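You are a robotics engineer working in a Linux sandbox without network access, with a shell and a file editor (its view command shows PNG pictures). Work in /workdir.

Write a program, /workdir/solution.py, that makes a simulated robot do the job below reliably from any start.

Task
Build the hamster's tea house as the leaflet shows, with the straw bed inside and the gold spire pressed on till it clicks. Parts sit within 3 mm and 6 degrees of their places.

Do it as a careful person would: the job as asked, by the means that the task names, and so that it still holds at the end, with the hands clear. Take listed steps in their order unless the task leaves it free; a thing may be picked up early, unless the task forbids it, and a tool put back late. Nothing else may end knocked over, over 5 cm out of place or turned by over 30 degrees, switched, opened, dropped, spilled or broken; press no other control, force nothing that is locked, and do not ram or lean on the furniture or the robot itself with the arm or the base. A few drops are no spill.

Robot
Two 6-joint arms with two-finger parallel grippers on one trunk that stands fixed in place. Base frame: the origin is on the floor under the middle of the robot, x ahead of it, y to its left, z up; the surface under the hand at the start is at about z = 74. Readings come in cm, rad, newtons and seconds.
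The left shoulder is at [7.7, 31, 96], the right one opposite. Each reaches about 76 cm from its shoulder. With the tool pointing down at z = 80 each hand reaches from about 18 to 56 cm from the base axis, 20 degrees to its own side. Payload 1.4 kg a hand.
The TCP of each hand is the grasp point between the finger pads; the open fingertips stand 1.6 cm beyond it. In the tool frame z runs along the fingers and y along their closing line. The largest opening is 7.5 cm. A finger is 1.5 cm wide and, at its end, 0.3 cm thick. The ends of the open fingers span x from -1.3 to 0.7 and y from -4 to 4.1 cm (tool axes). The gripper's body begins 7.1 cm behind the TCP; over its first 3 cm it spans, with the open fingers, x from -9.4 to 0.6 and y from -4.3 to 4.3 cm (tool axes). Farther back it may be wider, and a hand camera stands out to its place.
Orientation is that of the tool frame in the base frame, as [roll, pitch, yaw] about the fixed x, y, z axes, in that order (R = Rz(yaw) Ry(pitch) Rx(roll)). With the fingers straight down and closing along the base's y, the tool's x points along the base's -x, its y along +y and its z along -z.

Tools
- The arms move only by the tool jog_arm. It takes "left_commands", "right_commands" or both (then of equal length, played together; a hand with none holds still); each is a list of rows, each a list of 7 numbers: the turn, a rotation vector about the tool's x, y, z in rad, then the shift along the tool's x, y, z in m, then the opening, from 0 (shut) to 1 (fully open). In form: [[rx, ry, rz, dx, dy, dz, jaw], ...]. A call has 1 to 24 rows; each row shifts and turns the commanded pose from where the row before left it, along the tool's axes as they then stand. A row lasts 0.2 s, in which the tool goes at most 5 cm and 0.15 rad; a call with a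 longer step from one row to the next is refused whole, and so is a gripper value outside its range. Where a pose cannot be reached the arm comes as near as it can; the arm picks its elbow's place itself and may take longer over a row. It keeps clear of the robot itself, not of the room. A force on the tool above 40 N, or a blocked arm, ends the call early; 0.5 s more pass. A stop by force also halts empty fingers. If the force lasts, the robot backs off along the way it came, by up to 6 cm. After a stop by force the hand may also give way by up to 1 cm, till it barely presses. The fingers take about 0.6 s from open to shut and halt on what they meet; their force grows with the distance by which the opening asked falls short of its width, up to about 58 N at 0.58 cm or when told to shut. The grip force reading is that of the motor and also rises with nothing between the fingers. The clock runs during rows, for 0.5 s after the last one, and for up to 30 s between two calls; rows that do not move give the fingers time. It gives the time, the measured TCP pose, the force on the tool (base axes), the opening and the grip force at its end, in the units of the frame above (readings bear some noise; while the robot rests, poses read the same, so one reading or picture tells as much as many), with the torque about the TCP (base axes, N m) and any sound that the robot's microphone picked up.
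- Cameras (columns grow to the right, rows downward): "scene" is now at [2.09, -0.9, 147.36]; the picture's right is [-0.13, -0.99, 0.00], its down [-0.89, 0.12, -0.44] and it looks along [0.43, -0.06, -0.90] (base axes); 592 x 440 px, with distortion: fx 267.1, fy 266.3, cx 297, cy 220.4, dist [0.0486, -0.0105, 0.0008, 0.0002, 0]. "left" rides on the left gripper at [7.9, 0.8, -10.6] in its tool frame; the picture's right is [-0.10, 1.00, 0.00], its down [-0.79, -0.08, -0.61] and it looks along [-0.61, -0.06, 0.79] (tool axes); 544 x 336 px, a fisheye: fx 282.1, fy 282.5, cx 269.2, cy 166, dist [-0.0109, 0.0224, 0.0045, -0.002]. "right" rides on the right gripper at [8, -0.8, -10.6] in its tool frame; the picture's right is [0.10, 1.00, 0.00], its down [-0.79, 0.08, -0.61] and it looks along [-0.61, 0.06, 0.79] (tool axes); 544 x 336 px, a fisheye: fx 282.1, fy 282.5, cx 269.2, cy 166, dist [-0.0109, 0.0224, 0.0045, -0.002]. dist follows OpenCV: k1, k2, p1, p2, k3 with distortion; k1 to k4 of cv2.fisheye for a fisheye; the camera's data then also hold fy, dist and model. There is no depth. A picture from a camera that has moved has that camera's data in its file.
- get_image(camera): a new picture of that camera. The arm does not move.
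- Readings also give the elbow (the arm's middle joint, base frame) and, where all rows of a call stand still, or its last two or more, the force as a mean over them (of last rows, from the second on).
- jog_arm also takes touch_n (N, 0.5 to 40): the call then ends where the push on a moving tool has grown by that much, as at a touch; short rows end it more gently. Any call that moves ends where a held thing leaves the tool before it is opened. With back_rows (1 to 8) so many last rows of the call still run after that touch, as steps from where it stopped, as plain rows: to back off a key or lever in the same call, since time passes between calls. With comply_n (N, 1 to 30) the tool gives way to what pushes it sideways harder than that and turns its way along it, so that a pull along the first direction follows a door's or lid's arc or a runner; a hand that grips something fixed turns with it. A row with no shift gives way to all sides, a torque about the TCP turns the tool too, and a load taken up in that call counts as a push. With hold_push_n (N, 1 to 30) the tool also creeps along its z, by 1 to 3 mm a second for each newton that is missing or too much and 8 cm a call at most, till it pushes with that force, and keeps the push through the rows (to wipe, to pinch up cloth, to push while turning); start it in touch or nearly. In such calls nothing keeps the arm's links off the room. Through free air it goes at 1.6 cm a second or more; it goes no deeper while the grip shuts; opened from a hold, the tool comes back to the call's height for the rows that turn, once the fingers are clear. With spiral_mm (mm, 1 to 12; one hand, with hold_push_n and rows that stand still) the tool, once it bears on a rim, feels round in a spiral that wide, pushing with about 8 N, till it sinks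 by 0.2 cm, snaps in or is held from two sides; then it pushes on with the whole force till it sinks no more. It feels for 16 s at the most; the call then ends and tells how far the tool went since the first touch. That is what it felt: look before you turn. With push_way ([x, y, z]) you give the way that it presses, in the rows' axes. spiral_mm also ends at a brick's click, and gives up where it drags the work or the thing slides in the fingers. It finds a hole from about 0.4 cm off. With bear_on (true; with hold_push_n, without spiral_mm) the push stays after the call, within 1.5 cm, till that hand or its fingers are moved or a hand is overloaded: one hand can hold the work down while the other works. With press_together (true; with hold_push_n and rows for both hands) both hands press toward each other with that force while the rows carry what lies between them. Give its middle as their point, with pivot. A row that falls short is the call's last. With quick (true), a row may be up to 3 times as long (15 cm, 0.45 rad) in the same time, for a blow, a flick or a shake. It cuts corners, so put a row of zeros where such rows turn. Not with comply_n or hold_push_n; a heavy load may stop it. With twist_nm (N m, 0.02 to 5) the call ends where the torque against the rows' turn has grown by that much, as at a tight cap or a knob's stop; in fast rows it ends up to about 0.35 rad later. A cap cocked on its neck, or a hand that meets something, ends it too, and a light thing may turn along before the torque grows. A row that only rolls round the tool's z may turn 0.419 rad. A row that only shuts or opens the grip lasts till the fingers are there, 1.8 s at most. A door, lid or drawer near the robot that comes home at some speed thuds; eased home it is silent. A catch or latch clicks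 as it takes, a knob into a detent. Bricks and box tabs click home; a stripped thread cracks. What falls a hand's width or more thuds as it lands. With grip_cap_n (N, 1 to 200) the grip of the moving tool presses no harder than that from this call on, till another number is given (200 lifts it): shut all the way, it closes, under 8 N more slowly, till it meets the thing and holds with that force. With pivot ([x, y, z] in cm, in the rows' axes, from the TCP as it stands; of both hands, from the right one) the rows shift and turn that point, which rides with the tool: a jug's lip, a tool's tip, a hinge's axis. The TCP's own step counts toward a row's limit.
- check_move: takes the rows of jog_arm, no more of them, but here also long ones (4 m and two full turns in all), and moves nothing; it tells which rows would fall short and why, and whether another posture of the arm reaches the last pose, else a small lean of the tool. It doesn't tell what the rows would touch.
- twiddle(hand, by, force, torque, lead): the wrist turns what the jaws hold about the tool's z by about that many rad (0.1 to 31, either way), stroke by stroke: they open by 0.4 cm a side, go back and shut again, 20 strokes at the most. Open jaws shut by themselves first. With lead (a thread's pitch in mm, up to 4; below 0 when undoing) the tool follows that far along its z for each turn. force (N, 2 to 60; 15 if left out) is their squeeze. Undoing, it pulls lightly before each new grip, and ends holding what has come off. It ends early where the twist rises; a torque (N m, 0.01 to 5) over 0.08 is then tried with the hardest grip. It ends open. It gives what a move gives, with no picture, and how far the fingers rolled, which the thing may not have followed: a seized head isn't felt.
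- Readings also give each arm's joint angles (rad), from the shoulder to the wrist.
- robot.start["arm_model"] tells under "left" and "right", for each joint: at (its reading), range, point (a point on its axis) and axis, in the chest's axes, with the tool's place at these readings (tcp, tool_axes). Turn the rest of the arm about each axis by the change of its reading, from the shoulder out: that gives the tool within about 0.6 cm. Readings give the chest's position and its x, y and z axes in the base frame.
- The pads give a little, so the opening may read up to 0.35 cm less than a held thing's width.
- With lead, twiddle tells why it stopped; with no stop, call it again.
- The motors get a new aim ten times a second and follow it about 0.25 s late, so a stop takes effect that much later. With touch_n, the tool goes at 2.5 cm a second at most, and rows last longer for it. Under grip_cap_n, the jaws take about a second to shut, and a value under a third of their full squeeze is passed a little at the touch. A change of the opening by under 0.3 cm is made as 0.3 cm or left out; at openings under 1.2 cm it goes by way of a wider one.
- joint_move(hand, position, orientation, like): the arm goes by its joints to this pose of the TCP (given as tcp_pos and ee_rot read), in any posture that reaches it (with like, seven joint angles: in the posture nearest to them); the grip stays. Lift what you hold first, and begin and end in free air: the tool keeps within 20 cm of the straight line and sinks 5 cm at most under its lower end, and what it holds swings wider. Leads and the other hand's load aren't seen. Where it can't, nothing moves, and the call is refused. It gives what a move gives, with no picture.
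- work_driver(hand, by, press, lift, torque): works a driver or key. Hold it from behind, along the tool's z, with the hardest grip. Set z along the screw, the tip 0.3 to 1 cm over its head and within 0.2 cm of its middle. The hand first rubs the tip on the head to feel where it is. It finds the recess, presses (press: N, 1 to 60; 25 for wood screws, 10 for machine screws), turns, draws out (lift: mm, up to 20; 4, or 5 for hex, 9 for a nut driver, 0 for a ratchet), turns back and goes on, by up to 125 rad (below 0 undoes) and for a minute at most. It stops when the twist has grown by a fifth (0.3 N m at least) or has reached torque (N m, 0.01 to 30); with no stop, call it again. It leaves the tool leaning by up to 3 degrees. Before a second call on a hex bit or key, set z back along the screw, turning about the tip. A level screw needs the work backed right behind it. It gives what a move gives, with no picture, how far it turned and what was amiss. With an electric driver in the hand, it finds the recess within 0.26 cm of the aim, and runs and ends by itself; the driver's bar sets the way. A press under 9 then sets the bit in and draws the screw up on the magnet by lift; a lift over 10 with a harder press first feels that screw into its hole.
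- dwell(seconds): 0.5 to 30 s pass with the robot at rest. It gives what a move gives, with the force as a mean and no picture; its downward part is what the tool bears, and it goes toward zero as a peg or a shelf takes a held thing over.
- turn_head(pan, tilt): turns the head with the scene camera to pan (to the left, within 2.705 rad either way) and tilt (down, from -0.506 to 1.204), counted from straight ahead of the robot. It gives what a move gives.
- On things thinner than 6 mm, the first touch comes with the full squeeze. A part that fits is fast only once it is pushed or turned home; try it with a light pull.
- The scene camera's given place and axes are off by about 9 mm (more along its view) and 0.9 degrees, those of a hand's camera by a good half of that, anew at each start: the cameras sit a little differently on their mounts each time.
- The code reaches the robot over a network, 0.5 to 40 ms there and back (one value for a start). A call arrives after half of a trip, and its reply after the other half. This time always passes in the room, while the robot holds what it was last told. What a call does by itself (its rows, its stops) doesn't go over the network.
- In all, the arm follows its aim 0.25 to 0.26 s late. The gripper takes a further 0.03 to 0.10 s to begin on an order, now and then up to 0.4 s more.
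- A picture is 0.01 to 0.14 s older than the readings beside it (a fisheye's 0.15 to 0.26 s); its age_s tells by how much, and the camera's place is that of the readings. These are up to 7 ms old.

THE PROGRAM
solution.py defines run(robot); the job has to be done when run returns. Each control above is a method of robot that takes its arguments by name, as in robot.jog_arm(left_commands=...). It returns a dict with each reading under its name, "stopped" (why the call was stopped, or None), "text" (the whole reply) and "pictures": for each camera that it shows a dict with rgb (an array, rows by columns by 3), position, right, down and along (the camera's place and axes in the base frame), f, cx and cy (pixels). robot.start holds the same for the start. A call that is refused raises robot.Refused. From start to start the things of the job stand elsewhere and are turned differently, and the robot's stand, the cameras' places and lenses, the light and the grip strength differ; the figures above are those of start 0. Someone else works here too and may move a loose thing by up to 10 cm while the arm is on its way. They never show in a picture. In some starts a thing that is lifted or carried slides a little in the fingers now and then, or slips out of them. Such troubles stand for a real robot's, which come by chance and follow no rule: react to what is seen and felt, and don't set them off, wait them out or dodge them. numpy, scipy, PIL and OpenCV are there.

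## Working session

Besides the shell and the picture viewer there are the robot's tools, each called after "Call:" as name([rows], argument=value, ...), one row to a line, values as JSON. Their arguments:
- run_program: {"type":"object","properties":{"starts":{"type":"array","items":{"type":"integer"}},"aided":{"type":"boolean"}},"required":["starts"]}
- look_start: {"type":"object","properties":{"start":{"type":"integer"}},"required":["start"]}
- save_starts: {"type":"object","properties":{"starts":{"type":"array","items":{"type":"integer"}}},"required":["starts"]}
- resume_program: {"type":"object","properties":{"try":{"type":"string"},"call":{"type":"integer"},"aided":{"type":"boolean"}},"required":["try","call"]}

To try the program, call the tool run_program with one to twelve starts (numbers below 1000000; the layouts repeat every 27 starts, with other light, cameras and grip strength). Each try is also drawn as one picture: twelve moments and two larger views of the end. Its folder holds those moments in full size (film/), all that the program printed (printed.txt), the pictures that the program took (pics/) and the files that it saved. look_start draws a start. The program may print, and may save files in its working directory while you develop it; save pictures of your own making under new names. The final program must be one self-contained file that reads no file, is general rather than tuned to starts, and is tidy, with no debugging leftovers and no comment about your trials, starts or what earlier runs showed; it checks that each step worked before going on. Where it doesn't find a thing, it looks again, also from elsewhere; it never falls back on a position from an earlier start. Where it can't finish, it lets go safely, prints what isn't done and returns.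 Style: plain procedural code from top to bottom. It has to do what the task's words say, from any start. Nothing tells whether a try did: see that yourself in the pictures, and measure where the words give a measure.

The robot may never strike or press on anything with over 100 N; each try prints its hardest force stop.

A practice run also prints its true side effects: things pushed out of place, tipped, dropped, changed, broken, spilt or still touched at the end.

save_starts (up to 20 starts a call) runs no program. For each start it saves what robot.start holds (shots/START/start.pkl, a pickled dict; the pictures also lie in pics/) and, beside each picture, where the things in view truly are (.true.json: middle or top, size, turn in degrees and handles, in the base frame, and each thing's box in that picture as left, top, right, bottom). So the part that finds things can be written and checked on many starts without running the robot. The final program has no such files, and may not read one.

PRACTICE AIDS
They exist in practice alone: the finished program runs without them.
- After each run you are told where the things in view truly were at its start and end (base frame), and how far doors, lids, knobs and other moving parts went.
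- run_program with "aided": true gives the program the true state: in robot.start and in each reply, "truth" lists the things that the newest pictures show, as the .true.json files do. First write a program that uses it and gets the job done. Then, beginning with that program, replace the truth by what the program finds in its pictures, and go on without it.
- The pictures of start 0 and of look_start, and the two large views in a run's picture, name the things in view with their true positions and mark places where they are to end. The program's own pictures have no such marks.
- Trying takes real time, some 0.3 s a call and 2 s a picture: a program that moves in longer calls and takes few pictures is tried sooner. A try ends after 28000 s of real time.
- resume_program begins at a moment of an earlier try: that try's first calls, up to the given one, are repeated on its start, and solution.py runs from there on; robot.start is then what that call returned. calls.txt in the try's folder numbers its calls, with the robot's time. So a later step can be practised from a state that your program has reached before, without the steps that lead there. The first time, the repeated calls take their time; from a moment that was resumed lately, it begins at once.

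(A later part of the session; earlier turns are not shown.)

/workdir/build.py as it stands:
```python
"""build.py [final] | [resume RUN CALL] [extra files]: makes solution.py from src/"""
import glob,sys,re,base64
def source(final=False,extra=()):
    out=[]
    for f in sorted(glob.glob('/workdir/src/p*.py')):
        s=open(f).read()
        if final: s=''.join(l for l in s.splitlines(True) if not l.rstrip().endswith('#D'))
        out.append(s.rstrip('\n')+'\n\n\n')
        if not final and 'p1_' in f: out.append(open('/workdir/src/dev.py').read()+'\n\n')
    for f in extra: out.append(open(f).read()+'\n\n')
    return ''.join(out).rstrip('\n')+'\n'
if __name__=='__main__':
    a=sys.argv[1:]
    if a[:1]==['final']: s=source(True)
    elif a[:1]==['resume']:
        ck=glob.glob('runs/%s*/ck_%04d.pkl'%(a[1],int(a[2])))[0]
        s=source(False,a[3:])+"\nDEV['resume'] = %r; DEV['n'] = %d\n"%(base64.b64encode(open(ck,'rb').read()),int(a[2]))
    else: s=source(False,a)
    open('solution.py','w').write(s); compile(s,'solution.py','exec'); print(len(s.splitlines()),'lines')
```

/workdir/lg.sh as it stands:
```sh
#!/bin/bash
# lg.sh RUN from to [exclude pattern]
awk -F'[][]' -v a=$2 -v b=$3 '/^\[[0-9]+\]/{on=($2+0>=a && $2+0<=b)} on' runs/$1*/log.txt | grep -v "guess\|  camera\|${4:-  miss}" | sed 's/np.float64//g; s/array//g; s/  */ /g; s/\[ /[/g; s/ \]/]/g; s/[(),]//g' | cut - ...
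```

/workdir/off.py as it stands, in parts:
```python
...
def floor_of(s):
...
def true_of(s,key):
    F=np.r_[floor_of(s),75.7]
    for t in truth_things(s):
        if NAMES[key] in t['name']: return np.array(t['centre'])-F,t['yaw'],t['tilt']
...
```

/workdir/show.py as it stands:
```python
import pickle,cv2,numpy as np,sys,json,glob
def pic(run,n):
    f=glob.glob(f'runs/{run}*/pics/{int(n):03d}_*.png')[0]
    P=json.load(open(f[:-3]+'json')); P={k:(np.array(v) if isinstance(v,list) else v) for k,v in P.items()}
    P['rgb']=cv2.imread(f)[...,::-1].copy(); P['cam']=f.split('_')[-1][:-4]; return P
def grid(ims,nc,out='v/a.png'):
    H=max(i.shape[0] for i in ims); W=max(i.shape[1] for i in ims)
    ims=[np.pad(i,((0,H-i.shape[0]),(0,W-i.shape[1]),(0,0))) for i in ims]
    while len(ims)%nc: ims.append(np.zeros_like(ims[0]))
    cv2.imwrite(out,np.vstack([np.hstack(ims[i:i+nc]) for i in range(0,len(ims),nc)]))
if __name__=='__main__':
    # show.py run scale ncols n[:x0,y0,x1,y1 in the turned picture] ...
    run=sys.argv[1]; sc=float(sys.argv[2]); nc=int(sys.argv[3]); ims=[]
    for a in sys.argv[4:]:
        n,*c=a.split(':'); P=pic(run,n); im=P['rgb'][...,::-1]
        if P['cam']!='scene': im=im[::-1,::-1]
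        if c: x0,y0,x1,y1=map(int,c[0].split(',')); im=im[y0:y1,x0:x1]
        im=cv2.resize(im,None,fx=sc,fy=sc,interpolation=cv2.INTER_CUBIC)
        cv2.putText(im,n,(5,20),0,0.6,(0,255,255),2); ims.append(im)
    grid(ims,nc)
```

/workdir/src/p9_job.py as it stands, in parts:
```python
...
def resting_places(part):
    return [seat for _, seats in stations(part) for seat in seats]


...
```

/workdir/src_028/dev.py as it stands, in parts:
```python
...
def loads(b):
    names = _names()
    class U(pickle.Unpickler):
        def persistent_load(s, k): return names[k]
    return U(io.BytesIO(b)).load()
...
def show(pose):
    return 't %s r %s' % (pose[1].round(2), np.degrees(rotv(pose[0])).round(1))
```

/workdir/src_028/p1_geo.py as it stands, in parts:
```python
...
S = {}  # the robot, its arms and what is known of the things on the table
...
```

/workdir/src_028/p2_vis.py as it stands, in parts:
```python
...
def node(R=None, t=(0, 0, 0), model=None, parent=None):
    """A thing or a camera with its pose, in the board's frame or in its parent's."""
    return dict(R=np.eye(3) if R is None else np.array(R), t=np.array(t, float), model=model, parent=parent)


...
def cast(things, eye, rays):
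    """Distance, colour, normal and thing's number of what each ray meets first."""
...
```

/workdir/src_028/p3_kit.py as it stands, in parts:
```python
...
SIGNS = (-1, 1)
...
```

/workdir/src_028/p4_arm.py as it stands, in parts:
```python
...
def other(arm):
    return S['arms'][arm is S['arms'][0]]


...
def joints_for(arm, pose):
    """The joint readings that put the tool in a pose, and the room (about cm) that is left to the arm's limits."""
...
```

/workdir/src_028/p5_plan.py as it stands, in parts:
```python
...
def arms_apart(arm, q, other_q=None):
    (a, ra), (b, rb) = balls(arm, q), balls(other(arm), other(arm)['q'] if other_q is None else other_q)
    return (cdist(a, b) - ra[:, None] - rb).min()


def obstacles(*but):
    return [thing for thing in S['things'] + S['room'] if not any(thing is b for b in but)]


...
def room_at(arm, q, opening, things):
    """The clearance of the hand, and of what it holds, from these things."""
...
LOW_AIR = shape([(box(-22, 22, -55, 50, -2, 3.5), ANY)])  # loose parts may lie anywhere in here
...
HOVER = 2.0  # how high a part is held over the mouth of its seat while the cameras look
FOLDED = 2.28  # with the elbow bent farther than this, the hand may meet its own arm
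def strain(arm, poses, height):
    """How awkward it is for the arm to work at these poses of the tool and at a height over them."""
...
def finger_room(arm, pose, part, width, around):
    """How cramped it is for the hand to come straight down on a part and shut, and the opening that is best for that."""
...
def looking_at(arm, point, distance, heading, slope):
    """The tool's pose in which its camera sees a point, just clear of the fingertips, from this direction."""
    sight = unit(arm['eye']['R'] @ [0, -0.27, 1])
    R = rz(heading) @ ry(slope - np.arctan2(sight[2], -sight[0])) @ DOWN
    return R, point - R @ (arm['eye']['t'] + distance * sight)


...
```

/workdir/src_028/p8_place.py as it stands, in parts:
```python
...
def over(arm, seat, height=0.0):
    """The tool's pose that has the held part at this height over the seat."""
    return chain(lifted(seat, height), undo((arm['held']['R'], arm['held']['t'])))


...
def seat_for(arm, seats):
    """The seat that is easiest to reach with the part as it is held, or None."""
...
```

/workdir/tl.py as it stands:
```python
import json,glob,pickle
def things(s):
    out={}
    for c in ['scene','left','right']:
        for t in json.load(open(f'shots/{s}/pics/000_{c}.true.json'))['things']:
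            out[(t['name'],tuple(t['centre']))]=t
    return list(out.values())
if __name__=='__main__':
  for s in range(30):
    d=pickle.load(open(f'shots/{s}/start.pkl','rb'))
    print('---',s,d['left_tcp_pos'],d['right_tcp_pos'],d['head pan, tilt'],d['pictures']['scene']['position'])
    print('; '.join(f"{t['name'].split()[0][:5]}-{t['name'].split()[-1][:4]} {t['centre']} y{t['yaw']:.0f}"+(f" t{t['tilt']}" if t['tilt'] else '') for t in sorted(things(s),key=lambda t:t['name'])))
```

```bash
cd /workdir; cat > w2.py <<'E'
from off import *
from collections import Counter
for f in sorted(glob.glob('v/w_0*.pkl')):
    st,arm,seat=loads(open(f,'rb').read()); S.clear(); S.update(st)
    part,w=arm['held'],other(arm); sort=part['kind']
    poses=[over(arm,seat,h) for h in (0,seat[2]+HOVER)]; oq=[joints_for(arm,p)[0] for p in poses]
    entry=seat[1]+sort['entry']+seat[2]*Z
    points=entry+np.array([[x,y,z] for x in SIGNS for y in SIGNS for z in (.3,1.5)])*[sort['span'],sort['span'],1]
    things=obstacles(part)+arm['fingers']+arm['body']; mid=points.mean(0); c=Counter(); ok=[]
    for heading in np.radians(np.arange(-135,136,15)):
        for slope in np.radians((35,25,45,55,15,5,65)):
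            for d in (24,28,33,39,46):
                pose=looking_at(w,mid,d,heading,slope); q,spare=joints_for(w,pose)
                if spare<=1.5: c['reach']+=1; continue
                if q[2]>=FOLDED: c['folded']+=1; continue
                ap=min(arms_apart(w,q,o) for o in oq)
                room=room_at(w,q,7.5,obstacles()+[node(model=LOW_AIR)])
                eye=pose[1]+pose[0]@w['eye']['t']; dist=np.linalg.norm(points-eye,axis=1)
                hid=np.mean(cast(things,eye,(points-eye)/dist[:,None])[0]<dist-.5)
                if ap<=3: c['apart<3']+=1; continue
                if room<=2.2: c['room']+=1; continue
                ok.append((round(np.degrees(heading)),round(np.degrees(slope)),d,round(ap,1),round(hid,2)))
    print(f,dict(c),len(ok)); print('  ',[tuple(map(float,o)) for o in sorted(ok,key=lambda o:(o[4],-o[3]))[:12]])
E
time python3 w2.py
```

```text
v/w_028_start114_205.pkl {'reach': 508, 'apart<3': 79, 'folded': 77} 1
   [(-75.0, 35.0, 33.0, 4.8, 0.0)]
v/w_028_start114_827.pkl {'apart<3': 146, 'reach': 428, 'room': 12, 'folded': 51} 28
   [(-30.0, 25.0, 46.0, 15.7, 0.0), (-90.0, 15.0, 46.0, 15.0, 0.0), (-15.0, 25.0, 46.0, 11.7, 0.0), (-90.0, 25.0, 46.0, 11.5, 0.0), (-45.0, 35.0, 46.0, 10.9, 0.0), (-60.0, 35.0, 46.0, 10.5, 0.0), (-30.0, 35.0, 46.0, 10.2, 0.0), (-75.0, 35.0, 46.0, 10.0, 0.0), (-90.0, 35.0, 46.0, 8.4, 0.0), (-15.0, 35.0, 46.0, 8.3, 0.0), (-45.0, 35.0, 39.0, 5.6, 0.0), (-30.0, 35.0, 39.0, 5.3, 0.0)]
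v/w_028_start58_1020.pkl {'reach': 547, 'apart<3': 95, 'folded': 11} 12
   [(15.0, 5.0, 46.0, 8.3, 0.0), (75.0, 5.0, 46.0, 7.5, 0.0), (30.0, 15.0, 46.0, 7.2, 0.0), (15.0, 15.0, 46.0, 4.3, 0.0), (15.0, 5.0, 39.0, 3.1, 0.0), (30.0, 25.0, 46.0, 3.8, 0.12), (75.0, 15.0, 46.0, 5.7, 0.75), (45.0, 15.0, 46.0, 8.1, 0.88), (60.0, 15.0, 46.0, 7.2, 0.88), (45.0, 25.0, 46.0, 4.8, 1.0), (75.0, 25.0, 46.0, 4.2, 1.0), (60.0, 25.0, 46.0, 3.9, 1.0)]
v/w_028_start62_1302.pkl {'reach': 541, 'apart<3': 98, 'folded': 19} 7
   [(75.0, 5.0, 39.0, 5.0, 0.0), (75.0, 15.0, 39.0, 3.2, 0.0), (30.0, 15.0, 46.0, 7.5, 1.0), (45.0, 15.0, 46.0, 7.3, 1.0), (15.0, 15.0, 46.0, 6.4, 1.0), (45.0, 25.0, 46.0, 5.3, 1.0), (30.0, 25.0, 46.0, 4.1, 1.0)]
v/w_028_start65_1119.pkl {'reach': 547, 'apart<3': 93, 'folded': 11} 14
   [(-75.0, 5.0, 46.0, 11.8, 0.0), (-75.0, 15.0, 46.0, 9.6, 0.0), (-60.0, 15.0, 46.0, 8.0, 0.0), (-15.0, 5.0, 46.0, 7.4, 0.0), (-75.0, 5.0, 39.0, 5.1, 0.0), (0.0, 5.0, 46.0, 3.3, 0.0), (-75.0, 15.0, 39.0, 3.0, 0.0), (-60.0, 25.0, 46.0, 5.7, 0.25), (-45.0, 15.0, 46.0, 8.0, 1.0), (-30.0, 15.0, 46.0, 6.7, 1.0), (-45.0, 25.0, 46.0, 5.3, 1.0), (-15.0, 15.0, 46.0, 3.8, 1.0)]
v/w_028_start75_959.pkl {'reach': 498, 'apart<3': 115, 'folded': 26} 26
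   [(-60.0, 5.0, 46.0, 19.9, 0.0), (-60.0, 15.0, 46.0, 16.5, 0.0), (-75.0, 5.0, 39.0, 13.7, 0.0), (-60.0, 5.0, 39.0, 13.1, 0.0), (-60.0, 25.0, 46.0, 12.9, 0.0), (-75.0, 15.0, 39.0, 11.1, 0.0), (-60.0, 15.0, 39.0, 9.9, 0.0), (-75.0, 5.0, 33.0, 7.9, 0.0), (-75.0, 25.0, 39.0, 7.8, 0.0), (-60.0, 5.0, 33.0, 7.3, 0.0), (-60.0, 25.0, 39.0, 6.6, 0.0), (0.0, 15.0, 46.0, 6.2, 0.0)]
v/w_028_start78_791.pkl {'apart<3': 150, 'reach': 425, 'room': 16, 'folded': 48} 26
   [(-30.0, 25.0, 46.0, 15.1, 0.0), (-90.0, 15.0, 46.0, 14.2, 0.0), (-15.0, 25.0, 46.0, 11.3, 0.0), (-90.0, 25.0, 46.0, 10.7, 0.0), (-60.0, 35.0, 46.0, 9.8, 0.0), (-30.0, 35.0, 46.0, 9.7, 0.0), (-75.0, 35.0, 46.0, 9.4, 0.0), (-15.0, 35.0, 46.0, 8.0, 0.0), (-90.0, 35.0, 46.0, 7.6, 0.0), (-45.0, 35.0, 39.0, 4.9, 0.0), (-30.0, 35.0, 39.0, 4.8, 0.0), (-90.0, 25.0, 39.0, 4.4, 0.0)]
real	0m3.657s
user	0m3.846s
sys	0m0.067s
```

```bash
cd /workdir; grep "TROUBLE\|watch\|plan " runs/028_start78/log.txt | awk -F'[][]' '$2>770' | cut -c1-150; ./lg.sh 028_start78 1504 1520 | head -20; cat > w3.py <<'E'
from off import *
st,arm,seat=loads(open('v/w_028_start78_791.pkl','rb').read()); S.clear(); S.update(st)
part=arm['held']; r=resting_places(part); print(len(r)); 
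for s in r[:6]: print(show(s),s[2:],strain(arm,over(arm,s),s[2]+HOVER),finger_room(arm,over(arm,s),node(*s[:2],part['model']),arm['width'],obstacles(part)))
s=seat_for(arm,r); print(s and show(s))
E
python3 w3.py
```

```text
[773] plan right 2.01 open 2.80 lean 0.00 t [ -8.   -32.5    3.75] r [127.3 127.3   0. ] to t [-6.7 -5.   0.2] r [  0.   0. 180.] (1.0, 0)
[791] watch None
[1041] TROUBLE the railing does not go in
[1046] watch None
[1286] TROUBLE the railing does not go in
[1291] watch None
[1508] TROUBLE the railing does not go in
[1513] watch None
[1729] TROUBLE the railing does not go in
[1734] watch None
[1967] TROUBLE the railing does not go in
[1972] watch None
[2182] TROUBLE the railing does not go in
[2187] watch None
[2384] TROUBLE the railing does not go in
[2389] watch None
[2610] TROUBLE the railing does not go in
[1504] widen 12 1 8.00 0.61 [1.15 0.64 1.65 -0.21 -0.07 0.13]
[1504] widen 1 1 7.20 0.85 [0.17 0.29 -0.04 -0.14 0.13 0.07]
[1504] look ['right' 0.61 [0.09 0.07 0.12 0.11 -0.22 0.04]]
[1504] part railing 0.86 [0.02 0. 0. -0.05 0.25 0.03] t [-6.41 -4.93 0.7] r [-0.7 0.1 179.8]
[1504] lowered 0.50 [-0.29 -0.07 -0.5 0.09 0.45 0.25]
[1505] right follow 3 dq [-0. -4. 3. -3. -0. 0.] t [-6.3 -5.23 6.44]
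[1508] widen 12 1 8.00 0.66 [0.19 0.11 0.07 0.15 0.03 -0.01]
[1508] widen 1 1 12 0.87 [-0.01 -0.41 -0.21 -0.06 -0.06 0.04]
[1508] look ['right' 0.66 [0.01 0.01 0.01 0.02 -0.03 -0.01]]
[1508] part railing 0.88 [-0.01 -0.02 -0.02 -0.02 -0.26 0.05] t [-6.32 -4.84 2.31] r [-1.1 -0.6 179.7]
[1508] TROUBLE the railing does not go in
[1509] right follow 3 dq [0. -6. 5. -0. 0. 1.] t [-6.36 -5.27 8.54]
[1511] widen 12 1 8.00 0.67 [-0.72 -0.38 -0.51 -0.1 0.2 -0.06]
[1511] widen 1 1 12 0.86 [-0.07 0.07 0.01 -0.05 0.02 -0.07]
[1511] look ['right' 0.67 [-0.06 -0.04 -0.06 -0.1  0.14 -0.02]]
[1511] part railing 0.86 [-0.01 0. 0.01 -0.05 -0.04 -0.03] t [-6.45 -4.93 4.33] r [-1. -0.6 179.7]
[1512] right follow 6 dq [-3. -6. 5. 1. -2. -2.] t [-6.65 -5.51 7.45]
[1513] watch None
[1515] widen 12 1 8.00 0.66 [-2.77 -0.14 -1.98 0.01 -0.43 0.69]
[1515] widen 1 1 12 0.86 [-0.02 0.15 -0.02 0.11 -0.03 -0.]
4
t [ -2.5 -32.5   0. ] r [0. 0. 0.] (1.0, 0.0) 0.04608270812738256 (0.0, np.float64(2.8000000000000003))
t [ -2.5 -32.5   0. ] r [  0.   0. 180.] (1.0, 0.0) 0.17232256520450853 (0.0, np.float64(2.8000000000000003))
t [ -8.  -32.5   0. ] r [0. 0. 0.] (1.0, 0.0) 0.03692615742355435 (0.0, np.float64(2.8000000000000003))
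t [ -8.  -32.5   0. ] r [  0.   0. 180.] (1.0, 0.0) 3.452334560146085 (0.0, np.float64(2.8000000000000003))
t [ -8.  -32.5   0. ] r [0. 0. 0.]
```

```bash
cd /workdir; ./lg.sh 028_start62 1148 1360 'miss \|widen\|follow\|look \|lower ' 190 | head -120
```

```text
[1148] part pointed roof 0.77 [0.03 -0.07 0.02 -0.46 0.23 0.47] t [1.6 -0. 11.72] r [-0.2 -0.1 -89.4]
[1148] placed 0.77 [-0.03 0.07 -0.02 0.46 -0.23 -0.47]
[1148] ===== step 14 spire robot t 1449.80 real 2685.67 cpu 197.44
[1148] plan right 11.64 open 3.70 lean 17.71 t [18.93 -36.26 0.32] r [133.6 -101.8 20.8] to t [-6.87 -17.13 0.74] r [-100.8 41.8 100.8] 0.0 0.0
[1154] part spire 0.69 [-0.07 -0.2 -0. -0.02 -0. -0.81] t [19.17 -37.67 -0.64] r [-94.3 73. 68.9]
[1154] find spire 0.71 t [19.17 -37.67 -0.65] r [-94.6 72.7 69.1]
[1157] part spire 0.79 [0. -0.02 -0. -0.09 -0.04 -0.51] t [19.16 -37.69 -0.64] r [-94.3 73.1 68.7]
[1174] gap 1.39 force 29.30
[1179] part spire 0.62 [-0.24 -0.01 -0.1 0. -0.18 0.19] t [-7.54 -17.24 2.4] r [-100. 41.6 101.9]
[1195] part spire 0.49 [-0.02 0.17 -0. -0.04 -0.02 -4.31] t [-6.98 -17.04 0.86] r [-98.4 45.7 98.4]
[1195] find spire 0.63 t [-7.04 -16.98 1.05] r [-117.5 49.5 85.7]
[1195] plan right 9.49 open 3.70 lean 10.27 t [-7.78 -16.22 1.91] r [66.1 157.1 -6.] to t [-6.87 -17.13 0.74] r [-100.8 41.8 100.8] 0.0 0.0
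[1201] part spire 0.80 [0.02 -0.09 -0.01 0.09 0.01 0.7] t [-7.01 -17.05 1.04] r [-117.9 48.8 86.1]
[1201] find spire 0.77 t [-6.96 -17.04 0.74] r [-102.7 39.7 102.5]
[1201] plan left 5.89 open 3.70 lean 52.63 t [-8.39 -15.74 1.52] r [46.6 120.4 -23.] to t [1.61 0.02 15.92] r [-0.2 0.1 30.6] 0.9 0
[1207] part spire 0.50 [0.23 -0.24 0.02 -0.12 -0.14 -0.07] t [-6.73 -17.29 0.77] r [-102.9 39.9 102.3]
[1207] find spire 0.89 t [-7.02 -17.05 1.02] r [-117.5 48.7 86.4]
[1207] plan right 9.61 open 3.70 lean 17.31 t [-7.9 -16.17 2.] r [62.7 151.3 -9.6] to t [-6.87 -17.13 0.74] r [-100.8 41.8 100.8] 0.0 0.0
[1214] part spire 0.83 [0.02 0. -0.01 0.06 0.02 0.95] t [-6.98 -17.03 1.02] r [-118.1 47.8 87.]
[1217] part spire 0.86 [0.01 0. -0. 0.02 0.02 -0.59] t [-6.99 -17.04 1.01] r [-117.6 48.4 86.7]
[1222] gap 1.39 force 29.60
[1227] part spire 0.81 [0.14 0.01 0.11 -0.02 1.18 -0.03] t [-6.69 -17.09 2.86] r [-99.7 40.9 101.2]
[1243] part spire 0.82 [-0.34 0.25 -0.01 0.02 -0.02 1.05] t [-7.19 -16.8 0.75] r [-101.8 41. 101.5]
[1243] find spire 0.69 t [-7.2 -16.79 0.73] r [-101.6 40.9 101.6]
[1243] plan left 5.93 open 3.70 lean 52.53 t [-8.59 -15.46 1.52] r [48.3 120. -23.8] to t [1.61 0.02 15.92] r [-0.2 0.1 30.6] 0.9 0
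[1250] part spire 0.52 [0.34 -0.41 0.07 -0.21 -0.34 1.15] t [-6.84 -17.18 0.81] r [-102.8 40. 102.]
[1250] find spire 0.88 t [-7.17 -16.83 1.03] r [-118.1 48.2 86.6]
[1250] plan right 9.61 open 3.70 lean 17.46 t [-8.07 -15.96 2.] r [61.8 151.4 -9.5] to t [-6.87 -17.13 0.74] r [-100.8 41.8 100.8] 0.0 0.0
[1257] part spire 0.81 [-0.01 -0.01 -0.01 0.06 0.02 0.43] t [-7.18 -16.83 1.02] r [-118.3 47.8 86.9]
[1260] part spire 0.89 [0.02 -0.01 -0.01 0.02 0.03 -0.55] t [-7.17 -16.85 1.01] r [-117.9 48.3 86.6]
[1265] gap 1.39 force 29.10
[1270] part spire 0.81 [0.04 0.01 0.05 -0.02 0.95 -0.11] t [-6.51 -17.14 2.95] r [-100.3 41. 100.9]
[1279] part spire 0.80 [-0.45 0.39 -0.01 0. 0.01 1.33] t [-7.21 -16.64 0.73] r [-101.2 40.4 101.8]
[1279] find spire 0.67 t [-7.22 -16.65 1.05] r [-118.1 48.4 86.2]
[1279] plan right 9.53 open 3.70 lean 10.20 t [-7.97 -15.9 1.9] r [64.8 157.6 -5.6] to t [-6.87 -17.13 0.74] r [-100.8 41.8 100.8] 0.0 0.0
[1284] part spire 0.80 [0.01 -0.05 -0.01 0.09 0. 0.32] t [-7.2 -16.7 1.03] r [-118.2 48.1 86.4]
[1284] find spire 0.76 t [-7.15 -16.68 0.74] r [-103.1 39.2 103.]
[1284] plan left 5.89 open 3.70 lean 52.60 t [-8.59 -15.4 1.52] r [45.9 120.7 -22.7] to t [1.61 0.02 15.92] r [-0.2 0.1 30.6] 0.9 0
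[1291] part spire 0.61 [0.34 -0.21 0.05 -0.31 -0.22 -5.09] t [-6.91 -17. 0.8] r [-100.2 43.4 99.4]
[1294] part spire 0.62 [0.11 -0.05 0.07 -0.75 -0.62 -2.12] t [-6.84 -17.09 0.89] r [-99.7 45.4 97.3]
[1298] gap 1.39 force 30.40
[1302] watch None
[1304] part spire 0.50 [0.37 -0.01 0.14 0.03 0.29 -0.03] t [1.63 0.22 18.71] r [-1.6 -0.6 31.6]
[1304] line up False 0 [0.02 -0.25 -1.44 0.72 0.69 -0.93]
[1314] part spire 0.43 [-0. -0. -0. 0. 0. -0.] t [1.54 0.02 17.53] r [-1.3 0.3 30.9]
[1314] line up False 1 [0.11 -0.06 -0.25 0.61 -0.19 -0.23]
[1321] part spire 0.45 [0.01 0. 0. 0. 0.01 -0.] t [1.64 -0.02 17.25] r [-0.5 0.2 30.5]
[1321] line up False 2 [0.02 -0.01 0.02 -0.17 -0.34 0.15]
[1340] part spire 0.41 [0.01 0. 0.01 -0. 0.02 0.] t [1.83 0.1 16.5] r [0.7 -0.8 31.3]
[1340] lowered 0.57 [-0.19 -0.11 -0.57 -1.08 0.65 -0.64]
[1340] lowest -0.32
[1350] TROUBLE the spire has slipped from the fingers
[1356] find spire 0.11 t [-21.38 -16.91 -0.64] r [82.2 82. -60.1]
```

```bash
cd /workdir; cat > s1.py <<'E'
from off import *
for s in range(27):
    try: p,y,t=true_of(s,'spire'); print(s,floor_of(s),p,y,t)
    except Exception as e: print(s,'-',e)
E
python3 s1.py; for r in runs/028_*; do echo -n "${r##*start}: "; awk '/===== step 14/{on=1} on&&/plan /{printf "%s %s lean %s -> %s | ", $1,$3,$8, ($0 ~ /\(0.9, 0\)/ ? "TOP":"mat")} on&&/TROUBLE/{printf "T%s ", $1} on&&/===== end/{print $1}' $r/log.txt; done | cut -c1-420
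```

```text
0 [37.3, -4.0] [ 14.6 -33.3   0.7] -98.0 90
1 [42.3, 1.0] [-12.5 -30.6   0.7] 2.0 90
2 [52.3, 6.0] [-11.6  -7.1   0.7] -2.0 90
3 [47.3, 1.0] [  2.5 -32.5   0.7] -72.0 90
4 [42.3, 11.0] [ 10.4 -40.3  -1.1] 98.0 108
5 [42.3, 6.0] [ -9.6 -42.   -1. ] -80.0 90
6 [37.3, -9.0] [ 16.5 -24.6  -1.1] -144.0 108
7 [47.3, 6.0] [  0.1 -37.6   0.7] -23.0 90
8 [42.3, -4.0] [ 18.9 -36.   -1.1] -153.0 108
9 [47.3, -9.0] [-13.1  -9.8   0.7] 11.0 90
10 [42.3, 6.0] [-16.2  -7.6  -1. ] -85.0 90
11 [47.3, -4.0] [-14.   -1.2   0.7] 0.0 90
12 [42.3, -9.0] [ -3.3 -12.2   0.7] -18.0 90
13 [47.3, 6.0] [15.2 -1.5  0.7] 69.0 90
14 [47.3, 11.0] [ -7.7 -25.9   0.7] -45.0 90
15 [47.3, -4.0] [-11.5 -25.1   0.7] -54.0 90
16 [47.3, 6.0] [  0.1 -38.5   0.7] -105.0 90
17 [47.3, 6.0] [-13.7  -2.1   0.7] 63.0 90
18 [42.3, -4.0] [12.3 -0.7  0.7] 19.0 90
19 [47.3, -4.0] [-15.8  -5.8  -1.1] -6.0 108
20 [47.3, -9.0] [  7.4 -16.2   0.7] 160.0 90
21 [52.3, 6.0] [ -5.9 -38.4   0.7] 146.0 90
22 [42.3, -4.0] [-14.4 -35.6   0.7] 45.0 90
23 [47.3, 11.0] [-10.7  -3.5   0.7] 4.0 90
24 [37.3, -9.0] [ -2.8 -28.1   0.7] -2.0 90
25 [42.3, 11.0] [-6.9 -9.7  0.7] 111.0 90
26 [52.3, 6.0] [-11.3 -34.4   0.7] -52.0 90
100: [1365] left lean 10.16 -> mat | [1391] right lean 29.91 -> TOP | [1398] left lean 10.24 -> mat | [1427] right lean 70.24 -> TOP | [1525]
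114: [1116] right lean 7.51 -> mat | [1151] left lean 0.00 -> mat | [1201] left lean 25.02 -> mat | T[1218] [1218] left lean 24.69 -> mat | [1223] right lean 44.97 -> mat | [1258] right lean 8.41 -> TOP | [1263] right lean 12.96 -> TOP | [1389]
118: [1199] right lean 32.76 -> mat | [1237] left lean 9.03 -> TOP | [1243] right lean 32.64 -> mat | [1303] right lean 0.00 -> mat | T[1391] [1404] right lean 0.00 -> mat | [1462] right lean 0.00 -> mat | T[1555] T[1644] [1713] left lean 0.00 -> mat | [1718] left lean 0.00 -> mat | [1723] left lean 0.00 -> mat | [1729] left lean 0.00 -> mat | [1782] right lean 0.00 -> mat | T[1901] [1982] right lean 19.86 -> mat | [
55: 58: [942] right lean 0.00 -> mat | [948] right lean 2.80 -> mat | [1001] left lean 52.46 -> TOP | [1063]
62: [1148] right lean 17.71 -> mat | [1195] right lean 10.27 -> mat | [1201] left lean 52.63 -> TOP | [1207] right lean 17.31 -> mat | [1243] left lean 52.53 -> TOP | [1250] right lean 17.46 -> mat | [1279] right lean 10.20 -> mat | [1284] left lean 52.60 -> TOP | T[1350] T[1432] T[1520] [1528] left lean 30.02 -> mat | [1533] left lean 0.00 -> mat | [1538] left lean 0.00 -> mat | [1544] left lean 0.00 -> mat | T[1645
65: [964] left lean 12.31 -> mat | [970] left lean 14.98 -> mat | [1012] left lean 7.24 -> mat | [1050] left lean 10.36 -> mat | [1056] right lean 52.70 -> TOP | [1066] left lean 17.59 -> mat | [1100] right lean 52.42 -> TOP | [1183]
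75: [1095] right lean 37.49 -> mat | [1129] left lean 30.00 -> TOP | [1136] left lean 29.93 -> TOP | [1206]
78: 83: [1320] right lean 37.47 -> mat | [1353] left lean 30.00 -> TOP | [1447]
90: [1166] right lean 12.39 -> mat | [1171] right lean 14.92 -> mat | [1208] right lean 22.51 -> mat | [1238] right lean 10.36 -> TOP | [1243] right lean 14.89 -> TOP | T[1266] [1286] right lean 19.05 -> TOP | T[1528] T[1549] T[1557] T[1564] T[1571] T[1578] T[1585] plan approach(part, lean  -> mat | [1587]
94: [1066] left lean 32.75 -> mat | [1110] right lean 5.34 -> mat | [1140] left lean 52.51 -> TOP | [1222]
```

```bash
cd /workdir; ./lg.sh 028_start90 1166 1560 'miss \|widen\|follow\|look \|lower \|line up' 175 | head -100
```

```text
[1166] part pointed roof 0.87 [0.07 -0.12 0.02 -0.53 -0.12 -0.18] t [1.68 -0.01 11.74] r [-0.2 -0. -0.2]
[1166] placed 0.87 [-0.07 0.12 -0.02 0.53 0.12 0.18]
[1166] ===== step 14 spire robot t 1438.20 real 2732.40 cpu 175.72
[1166] plan right 13.36 open 3.70 lean 12.39 t [-13.95 -9.78 2.05] r [-4.5 167.6 0.5] to t [-5.6 -20. 0.74] r [0. 90. 0.] 0.0 0.0
[1171] part spire 0.65 [-0.16 0.23 0. 0.02 -0.12 1.87] t [-14.69 -9.64 1.05] r [-4.6 107.4 3.4]
[1171] find spire 0.91 t [-14.72 -9.59 0.73] r [-1.1 90.1 1.2]
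[1171] plan right 11.90 open 3.70 lean 14.92 t [-14.15 -9.58 1.99] r [-2.1 165.1 0.3] to t [-5.6 -20. 0.74] r [0. 90. 0.] 0.0 0.0
[1176] part spire 0.92 [-0. -0.02 -0. -0. 0.08 -0.34] t [-14.72 -9.61 0.73] r [-0.9 90.2 0.9]
[1179] part spire 0.85 [0. 0.01 0. -0.03 -0. -0.43] t [-14.72 -9.58 0.73] r [-0.5 90.2 0.5]
[1183] gap 1.40 force 33.20
[1188] part spire 0.88 [0.04 -0. -0.05 0.02 -0.03 0.1] t [-5.67 -19.79 2.77] r [0.8 89.5 -0.3]
[1208] part spire 0.89 [0.11 0.11 -0. -0. -0.02 0.13] t [-5.37 -19.92 0.77] r [0.2 90.1 0.5]
[1208] find spire 0.79 t [-5.36 -19.92 0.76] r [0.2 90. 0.4]
[1208] plan right 6.66 open 3.70 lean 22.51 t [-3.97 -19.92 1.96] r [0.3 -157.5 -0.6] to t [-12.21 19.64 0.19] r [-7.8 13.5 59.6] 0 0
[1213] part spire 0.72 [0.01 0.02 -0.01 -0.01 -0.07 0.24] t [-5.35 -19.91 0.75] r [0. 89.9 0.6]
[1213] find spire 0.78 t [-5.34 -19.92 0.73] r [-0.5 89.9 0.5]
[1216] part spire 0.81 [0. -0.04 -0. 0. -0.06 -0.27] t [-5.34 -19.95 0.72] r [-0.3 89.9 0.3]
[1221] gap 1.36 force 34.10
[1228] part spire 0.59 [0.03 0.02 0.05 -0.04 -0.49 0.02] t [-12.1 19.8 2.46] r [-7.7 13. 59.7]
[1238] part spire 0.86 [-0.01 -0.35 -0.21 1.39 -1.41 -0.76] t [-12.28 19.4 -0.09] r [-7.3 11.5 59.1]
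[1238] find spire 0.80 t [-12.27 19.42 -0.1] r [-6.9 10.7 58.2]
[1238] plan right 0.32 open 3.70 lean 10.36 t [-12.3 19.42 1.91] r [-83.4 148.7 6.5] to t [1.67 0.01 15.94] r [-0.2 0. 29.8] 0.9 0
[1243] part spire 0.66 [-0. -0.04 -0.02 1.61 -0.83 0.18] t [-12.25 19.42 -0.12] r [-5.9 9.1 58.5]
[1243] find spire 0.72 t [-12.19 19.56 0.] r [-0.2 -0. 16.6]
[1243] plan right 0.09 open 3.70 lean 14.89 t [-12.39 19.35 2.01] r [-65.7 152.5 8.3] to t [1.67 0.01 15.94] r [-0.2 0. 29.8] 0.9 0
[1248] part spire 0.89 [-0.01 0.02 0. -0.08 0.09 0.18] t [-12.2 19.57 0.] r [-0.3 0.2 46.8]
[1251] part spire 0.88 [-0.01 -0. -0. -0.12 -0.07 0.13] t [-12.21 19.56 0.] r [-0.4 0.1 46.9]
[1256] gap 1.40 force 31.90
[1259] watch t [-7.28 16.39 26.35] r [65.3 113.2 -32.5]
[1264] part spire 0.65 [0.27 0.01 0.02 -0.8 -11.86 0.11] t [1.78 -0.28 18.8] r [3.7 -11.2 28.9]
[1265] STOP right stopped in row 10 right hand: the force on the tool passed its limit at 40 N the readings are from after the stop; the commanded pose is now the measured one
[1266] TROUBLE the arm was stopped
[1269] part spire 0.43 [0.07 0.01 0.05 0.1 -0.17 0.] t [3.39 1.28 13.89] r [0.7 -7.6 30.6]
[1273] part spire 0.62 [-0.29 -0.01 -0.19 -0.1 1.8 -0.] t [-3.18 -20.26 2.38] r [0.4 -13. -0.5]
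[1286] part spire 0.83 [-0.42 0.21 0.02 0.68 10.18 2.42] t [-4.35 -19.75 0.17] r [1.2 -4.3 2.4]
[1286] find spire 0.66 t [-4.36 -19.75 0.17] r [1. -4. 3.2]
[1286] plan right -0.02 open 3.70 lean 19.05 t [-4.74 -19.8 2.02] r [-4.3 160.9 2.1] to t [1.67 0.01 15.94] r [-0.2 0. 29.8] 0.9 0
[1291] part spire 0.84 [0.01 0.02 0.01 -1.05 1.24 0.03] t [-4.38 -19.76 0.18] r [0. -2.7 3.2]
[1291] find spire 0.72 t [-4.36 -19.76 0.14] r [-0.3 -2. 3.9]
[1294] part spire 0.88 [0. -0. -0.01 0.12 -0.05 0.06] t [-4.36 -19.76 0.14] r [-0.1 -2. 3.9]
[1302] gap 1.40 force 32.70
[1305] watch t [-7.28 16.39 26.35] r [65.3 113.2 -32.5]
[1310] part spire 0.62 [-0.2 -0.01 0.17 -0.76 -15.92 0.01] t [2.11 0.18 19.3] r [4.8 -15. 30.1]
[1326] part spire 0.38 [0.01 0. 0.01 0.03 0.15 -0.] t [4.17 1.55 14.23] r [2.9 -11.4 29.6]
[1341] part spire 0.59 [-0.06 -0. -0.03 -0.01 -0.18 0.] t [4.31 1.37 16.64] r [2.8 -13.9 29.5]
[1356] part spire 0.46 [-0.04 -0. -0.03 -0.01 1.2 0.] t [3.57 0.58 14.44] r [1.9 -8.3 29.]
[1371] part spire 0.59 [-0.05 -0.01 -0.03 -0.11 1.13 0.03] t [4.5 2.03 17.35] r [2.6 -12.7 30.]
[1386] part spire 0.50 [-0.01 0. -0.01 0.03 0.05 -0.01] t [4.4 1. 16.35] r [1.9 -10.7 29.1]
[1401] part spire 0.59 [-0.01 -0. -0.01 -0. 0.44 0.] t [5.05 1.77 17.27] r [2.7 -13. 29.3]
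[1406] part spire 0.31 [0.02 0. 0.01 0.05 0.32 -0.01] t [3.69 1.1 14.63] r [1.4 -7.1 29.5]
[1406] lowered -1.31 [-2.05 -1.11 1.31 -3.31 6.66 0.17]
[1406] lowest 0.32
[1407] press 4 -2.06 [-1.86 -0.99 2.06 -2.9 5.86 0.2] F [2.8 2.1 8.5] False
[1408] press 6 -2.03 [-1.82 -0.98 2.03 -2.91 5.71 0.21] F [3.1 2.4 11.6] False
[1409] press 8 -2.18 [-1.86 -1.1 2.18 -3.22 5.68 0.19] F [-7.6 -3.7 8.3] False
[1410] press 10 -2.35 [-1.85 -1.09 2.35 -3.16 5.56 0.19] F [-0.8 -1.0 13.9] False
[1411] press 12 -2.44 [-1.84 -1.13 2.44 -3.26 5.52 0.18] F [1.9 1.2 18.1] False
[1412] press 14 -2.48 [-1.82 -1.11 2.48 -3.26 5.52 0.18] F [-7.1 -2.8 15.4] False
[1413] press 16 -2.48 [-1.82 -1.11 2.48 -3.26 5.52 0.18] F [1.1 -0.1 20.8] False
[1414] press 18 -2.59 [-1.82 -1.15 2.59 -3.35 5.47 0.18] F [-6.1 -3.1 19.7] False
[1415] press 20 -2.77 [-1.72 -1.11 2.77 -3.23 5.21 0.14] F [0.6 0.3 23.9] False
[1416] press 22 -2.82 [-1.7 -1.13 2.82 -3.32 5.17 0.14] F [1.3 0.6 26.9] False
[1417] press 24 -2.88 [-1.71 -1.14 2.88 -3.32 5.17 0.16] F [0.5 0.0 28.7] False
[1418] press 26 -2.95 [-1.72 -1.14 2.95 -3.31 5.15 0.16] F [-0.2 -0.4 29.7] False
[1424] part spire 0.40 [0.03 0.02 0.01 0.21 0.39 -0.06] t [3.82 1.53 14.24] r [2.1 -6.9 29.6]
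[1439] part spire 0.64 [-0.04 0. -0.02 0.02 -0.35 -0.] t [4.12 1.32 16.53] r [2.1 -9.8 29.2]
[1454] part spire 0.32 [-0.06 -0. -0.03 0. -0.35 -0.] t [4.61 1.55 17.32] r [2.5 -11.9 29.5]
[1469] part spire 0.00 [0. 0. 0. 0. 0. 0.] t [3.8 1.17 14.27] r [1.5 -7. 29.7]
[1484] part spire 0.22 [-0.15 0.01 -0.09 -0.02 -0.54 -0.] t [3.26 0.92 16.71] r [1.7 -8.7 29.7]
[1499] part spire 0.46 [-0.23 -0.01 -0.13 -0.21 -0.78 0.06] t [3.53 0.84 15.67] r [2. -8. 29.3]
[1514] part spire 0.40 [-0.01 -0. 0. -0.08 -0.16 0.03] t [4.52 1.87 17.14] r [2.8 -12.4 29.9]
[1518] part spire 0.53 [0. -0. -0.01 -0.02 0.49 -0.] t [3.72 1.39 14.87] r [1.6 -7.8 30.]
[1518] lowered -1.07 [-2.08 -1.39 1.07 -3.71 7.24 -0.36]
[1518] lowest 0.06
[1528] TROUBLE the spire has slipped from the fingers
[1534] find spire 0.00 t [4.39 1.7 0.11] r [1.8 -8.8 30.]
[1539] find spire 0.70 t [17.07 0.57 -0.97] r [-120.9 12.8 120.9]
[1544] find spire 0.65 t [15.04 3.47 1.12] r [45.4 122.7 -60.7]
[1549] find spire 0.55 t [17.3 -0.62 -0.96] r [-87.2 55.6 87.3]
[1549] TROUBLE there is no way to grip the spire
[1552] find spire 0.00 t [17.3 -0.62 -0.96] r [-87.2 55.6 87.3]
[1557] find spire 0.82 t [15.84 0.8 -0.64] r [17.7 106.6 -12.9]
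[1557] TROUBLE there is no way to grip the spire
[1559] find spire 0.00 t [15.84 0.8 -0.64] r [17.7 106.6 -12.9]
```

```bash
cd /workdir; ./lg.sh 028_start118 1199 2060 'miss \|widen\|follow\|look \|lower \|line up\|drawn\|find spire 0.[0-3]' 175 | head -90; echo; ./lg.sh 028_start114 1190 1225 'miss \|widen\|look \|lower \|line up\|drawn' 175 | head -30
```

```text
[1199] part pointed roof 0.68 [0.04 0.01 -0. 0.03 0.46 0.12] t [1.63 0. 11.67] r [0.5 0.2 89.7]
[1199] placed 0.68 [-0.04 -0.01 0. -0.03 -0.46 -0.12]
[1199] ===== step 14 spire robot t 1505.80 real 2766.65 cpu 200.62
[1199] plan right 12.35 open 3.70 lean 32.76 t [-11.79 -8.58 1.88] r [-59.8 -136.5 -17.7] to t [-8.36 -15.79 0.19] r [3.9 14.6 -29.8] 0 0
[1205] part spire 0.86 [-0.02 0.03 -0.01 0. -0.03 2.86] t [-12.92 -7.45 1.05] r [41.6 101.5 -30.3]
[1205] find spire 0.80 t [-12.94 -7.46 1.05] r [40.8 101.8 -29.9]
[1208] part spire 0.83 [-0.01 0.01 -0.01 -0.02 0.01 -0.61] t [-12.93 -7.44 1.04] r [41.3 101.6 -30.3]
[1217] gap 1.40 force 34.20
[1223] part spire 0.44 [-0.23 -0.02 0.33 -0.04 -1.03 0.35] t [-8.23 -16.41 1.96] r [3.9 14.5 -30.2]
[1237] part spire 0.90 [-0.28 0.32 -0.57 -2.49 -4.01 -0.13] t [-8.43 -15.38 -0.05] r [2. 8.7 -29.9]
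[1237] find spire 0.89 t [-8.32 -15.44 -0.07] r [1.2 6. -31.9]
[1237] plan left 0.06 open 3.70 lean 9.03 t [-8.38 -15.38 1.96] r [47. 164.8 -4.5] to t [1.66 -0.01 15.87] r [0. 0.5 -30.3] 0.9 0
[1243] part spire 0.68 [0.01 0.12 -0.08 -0.28 -2.15 -0.53] t [-8.24 -15.33 -0.15] r [1.5 3.8 -32.4]
[1243] find spire 0.62 t [-8.76 -14.92 1.05] r [36.9 102.8 -27.]
[1243] plan right 11.10 open 3.70 lean 32.64 t [-7.55 -15.92 1.87] r [-50.2 -139.9 -14.7] to t [-8.36 -15.79 0.19] r [3.9 14.6 -29.8] 0 0
[1250] part spire 0.22 [0.14 -0.14 -0. -0. -0. 0.32] t [-8.62 -15.07 1.05] r [36.6 102.9 -26.8]
[1257] find spire 0.40 t [-2.97 -32.99 0.73] r [-59.2 75.2 59.2]
[1262] find spire 0.42 t [-3.07 -33.24 0.74] r [-56.7 76.4 56.7]
[1272] find spire 0.41 t [8.18 0.84 0.74] r [68.5 69.8 -68.5]
[1287] find spire 0.55 t [-8.2 -15.36 1.06] r [-57.9 95.5 42.3]
[1298] find spire 0.67 t [-7.84 -14.74 0.73] r [85.5 57.1 -85.5]
[1303] find spire 0.47 t [-3.01 -30.68 0.73] r [57.9 75.8 -57.9]
[1303] plan right 0.08 open 0.70 lean 0.00 t [-2.84 -31.31 2.86] r [-109.2 -143.1 -0.] to t [-3.01 -30.68 0.73] r [57.9 75.8 -57.9] 
[1308] part spire 0.22 [0.02 0.22 -0. -0.05 -0.01 0.31] t [-3. -30.46 0.73] r [57.6 75.9 -57.7]
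[1326] find spire 0.52 t [-8.24 -15.28 1.06] r [-57.4 95.7 41.9]
[1361] find spire 0.70 t [-7.85 -14.69 0.73] r [85.3 57.2 -85.4]
[1366] find spire 0.40 t [-3.04 -30.95 0.73] r [57.9 75.8 -57.9]
[1371] find spire 0.43 t [-1.39 23.97 0.73] r [59. 75.2 -59.]
[1376] find spire 0.46 t [-7.62 21.29 1.06] r [-81.7 82.4 59.7]
[1381] find spire 0.45 t [4.61 26.6 0.73] r [-57.3 76.1 57.3]
[1386] find spire 0.43 t [4.63 30.71 0.73] r [-57.6 76. 57.6]
[1391] TROUBLE the spire is nowhere to be seen
[1399] find spire 0.63 t [-8.13 -15.14 0.73] r [69.6 69. -69.6]
[1404] find spire 0.45 t [-2.99 -30.75 0.73] r [58.4 75.5 -58.5]
[1404] plan right 0.08 open 0.70 lean 0.00 t [-2.83 -31.38 2.86] r [-110.2 -142.4 -0.] to t [-2.99 -30.75 0.73] r [58.4 75.5 -58.5] 
[1409] part spire 0.06 [0.07 0.06 -0. 0. 0. 0.39] t [-2.93 -30.69 0.73] r [58.2 75.7 -58.2]
[1427] find spire 0.43 t [-8.34 -15.48 1.06] r [-68.3 90.5 49.9]
[1442] find spire 0.43 t [-3.25 -33.33 1.06] r [-58.7 95.2 42.9]
[1452] find spire 0.42 t [-8.53 -30.97 1.06] r [70.2 89.4 -51.3]
[1457] find spire 0.67 t [-7.83 -14.66 0.73] r [85.5 57.1 -85.5]
[1462] find spire 0.47 t [-2.99 -30.74 0.73] r [58.6 75.4 -58.6]
[1462] plan right 0.08 open 0.70 lean 0.00 t [-2.83 -31.37 2.86] r [-110.5 -142.1 -0.] to t [-2.99 -30.74 0.73] r [58.6 75.4 -58.6] 
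[1467] part spire 0.24 [0.09 0.6 -0.01 0.02 -0. 4.14] t [-3.01 -30.18 0.73] r [55.5 77. -55.5]
[1480] find spire 0.40 t [-8.5 -31.55 0.73] r [58.3 75.6 -58.3]
[1485] find spire 0.46 t [-8.23 -15.42 1.06] r [-56.8 96. 41.5]
[1505] find spire 0.45 t [-3.02 -33.35 0.74] r [-57.5 76.1 57.5]
[1525] find spire 0.67 t [-8.43 -16.38 0.73] r [-59.5 75. 59.5]
[1535] find spire 0.47 t [-1.38 24.1 0.73] r [59. 75.2 -59.1]
[1540] find spire 0.42 t [4.41 28.68 0.73] r [54.1 77.7 -54.1]
[1545] find spire 0.45 t [-7.59 23.29 1.06] r [83.4 81.2 -60.9]
[1550] find spire 0.43 t [4.6 26.82 0.73] r [-58. 75.8 58.]
[1555] TROUBLE the spire is nowhere to be seen
[1568] find spire 0.44 t [-1.39 24.01 0.73] r [59.3 75.1 -59.3]
[1573] find spire 0.44 t [-7.56 21.38 1.06] r [-84.6 80.3 61.8]
[1584] find spire 0.69 t [-8.23 -15.39 1.06] r [83.3 81.3 -60.8]
[1589] find spire 0.43 t [-2.97 -30.69 0.73] r [58.8 75.3 -58.8]
[1594] find spire 0.45 t [4.66 33.18 0.73] r [58.8 75.4 -58.8]
[1599] find spire 0.40 t [-7.51 22.17 1.06] r [-97.5 70.2 71.2]
[1604] find spire 0.58 t [4.41 30.87 0.73] r [-54.3 77.6 54.4]
[1614] find spire 0.42 t [-3.02 -33.46 0.74] r [-58.3 75.7 58.2]
[1634] find spire 0.52 t [-8.23 -15.34 1.06] r [-58.1 95.4 42.4]
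[1644] TROUBLE the spire is nowhere to be seen
[1652] find spire 0.44 t [2.1 -8.46 0.74] r [-119.9 14.6 119.9]
[1657] find spire 0.40 t [-3.09 -33.25 0.74] r [-56.7 76.5 56.7]
[1682] find spire 0.49 t [-8.39 -15.67 1.05] r [-60.3 94.4 44.1]
[1693] find spire 0.67 t [-8.14 -15.27 1.06] r [95.2 72.3 -69.5]
[1698] find spire 0.44 t [-2.99 -31.03 0.73] r [58.5 75.5 -58.5]
[1708] find spire 0.47 t [-1.42 22.48 0.73] r [-57.8 75.9 57.8]
[1713] find spire 0.47 t [4.62 31.72 1.06] r [-67.5 90.9 49.3]
[1713] plan left 0.05 open 0.70 lean 0.00 t [4.8 32.31 2.87] r [-107.3 144.5 0.] to t [4.62 31.72 1.06] r [-67.5 90.9 49.3] 
[1718] part spire 0.26 [-0.11 -0.47 -0. 0.03 0.03 3.61] t [4.6 31.22 1.05] r [-70.7 89.1 51.7]
[1718] find spire 0.44 t [-7.59 32.65 1.06] r [-90.7 75.8 66.4]
[1718] plan left 0.09 open 0.70 lean 0.00 t [-7.7 33.26 2.87] r [138.2 -115.3 0.] to t [-7.59 32.65 1.06] r [-90.7 75.8 66.4] 
[1723] part spire 0.22 [-0.16 0.07 0. 0.01 0.01 1.01] t [-7.72 32.73 1.06] r [-91.6 75.1 67.]
[1723] find spire 0.40 t [4.41 32.62 1.06] r [59.1 95. -43.2]
[1723] plan left 0.07 open 0.70 lean 0.00 t [4.68 32.06 2.86] r [95.1 152.8 -0.] to t [4.41 32.62 1.06] r [67.7 -126.7 104.8] 
[1729] part spire 0.12 [0.2 0.07 0. 0.01 0.01 -0.53] t [4.62 32.69 1.06] r [67. -126.8 104.6]
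[1729] find spire 0.41 t [-7.36 22. 1.06] r [-103.9 64.4 75.8]
[1729] plan left 0.04 open 0.70 lean 0.00 t [-7.64 22.55 2.92] r [-94.8 -153. 0.] to t [-7.36 22. 1.06] r [-67.9 126.6 104.8] 
[1734] part spire 0.05 [0.08 0.04 -0. -0. 0. 0.14] t [-7.29 22.04 1.06] r [-68.1 126.6 104.9]
[1742] find spire 0.44 t [-1.48 19.27 1.06] r [-65.3 92. 47.7]
[1747] find spire 0.49 t [-1.53 22.24 1.06] r [-63.4 92.9 46.4]
[1762] find spire 0.43 t [4.67 33.19 0.73] r [58.7 75.4 -58.7]
[1767] find spire 0.47 t [-7.6 20.72 1.06] r [-83.4 81.2 61.]
[1772] find spire 0.45 t [-1.38 18.26 0.73] r [-58.5 75.5 58.5]
[1777] find spire 0.66 t [-8.12 -15.28 1.06] r [93.2 73.9 -68.]
[1782] find spire 0.45 t [-2.99 -30.79 0.73] r [58.3 75.6 -58.3]
[1782] plan right 0.08 open 0.70 lean 0.00 t [-2.82 -31.42 2.86] r [109.9 142.6 -0.] to t [-2.99 -30.79 0.73] r [58.3 75.6 -58.3] 
[1787] part spire 0.20 [0.41 -0.01 0. -0.02 -0.01 -0.75] t [-2.56 -30.79 0.74] r [58.8 75.3 -58.9]
[1790] part spire 0.40 [0.04 0.22 -0. 0.03 0.01 1.62] t [-2.56 -30.58 0.73] r [57.6 75.9 -57.7]

[1199] left follow 8 dq [-0. 8. -11. -2. -0. 0.] t [-3.25 16.89 6.87]
[1201] part spire 0.82 [0.3 0.07 0. -0.05 0.03 1.03] t [-2.64 17.49 1.05] r [118.4 48.1 -86.6]
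[1201] find spire 0.69 t [-2.63 17.51 1.05] r [118.3 48. -86.7]
[1201] plan left 15.91 open 3.70 lean 25.02 t [-3.59 16.57 1.82] r [-154.9 -62.9 -34.4] to t [-9.6 16. 0.74] r [0. 90. 0.] 0.0 0.0
[1204] left follow 34 dq [-1. 3. 1. -0. -9. 17.] t [-3.79 16.59 5.64]
[1207] part spire 0.84 [-0.08 -0.08 -0. -0.05 0.07 0.13] t [-2.71 17.43 1.05] r [118.1 48.1 -86.7]
[1207] find spire 0.76 t [-2.72 17.42 1.04] r [118. 48. -86.9]
[1208] left follow 3 dq [2. -5. 0. -7. -6. -3.] t [-3.59 16.31 3.68]
[1210] part spire 0.76 [0. 0.01 -0. -0.06 0.08 -0.35] t [-2.71 17.42 1.04] r [118.2 47.6 -87.2]
[1211] left follow 3 dq [0. -3. 7. -4. -4. 1.] t [-3.8 16.61 2.15]
[1217] STOP left stopped in row 4 left hand: the force on the tool passed its limit at 40 N the readings are from after the stop; the commanded pose is now the measured one []
[1218] TROUBLE the arm was stopped
[1218] plan left 18.01 open 3.70 lean 24.69 t [-3.68 16.5 1.82] r [-155.3 -62.5 -33.9] to t [-9.6 16. 0.74] r [0. 90. 0.] 0.0 0.0
[1220] left follow 9 dq [-6. 6. 10. 2. -4. 2.] t [-4.14 16.71 5.43]
[1223] part spire 0.82 [-0.04 -0.04 -0. -0.06 0.06 0.15] t [-2.76 17.39 1.03] r [118. 47.7 -87.2]
[1223] find spire 0.76 t [-2.65 17.5 0.73] r [101.4 41. -101.5]
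[1223] plan right 9.20 open 3.70 lean 44.97 t [-3.96 16.23 1.65] r [-51.3 126.9 21.2] to t [0.36 -16.21 0.19] r [-19.5 5.2 148.9] 0 0
```

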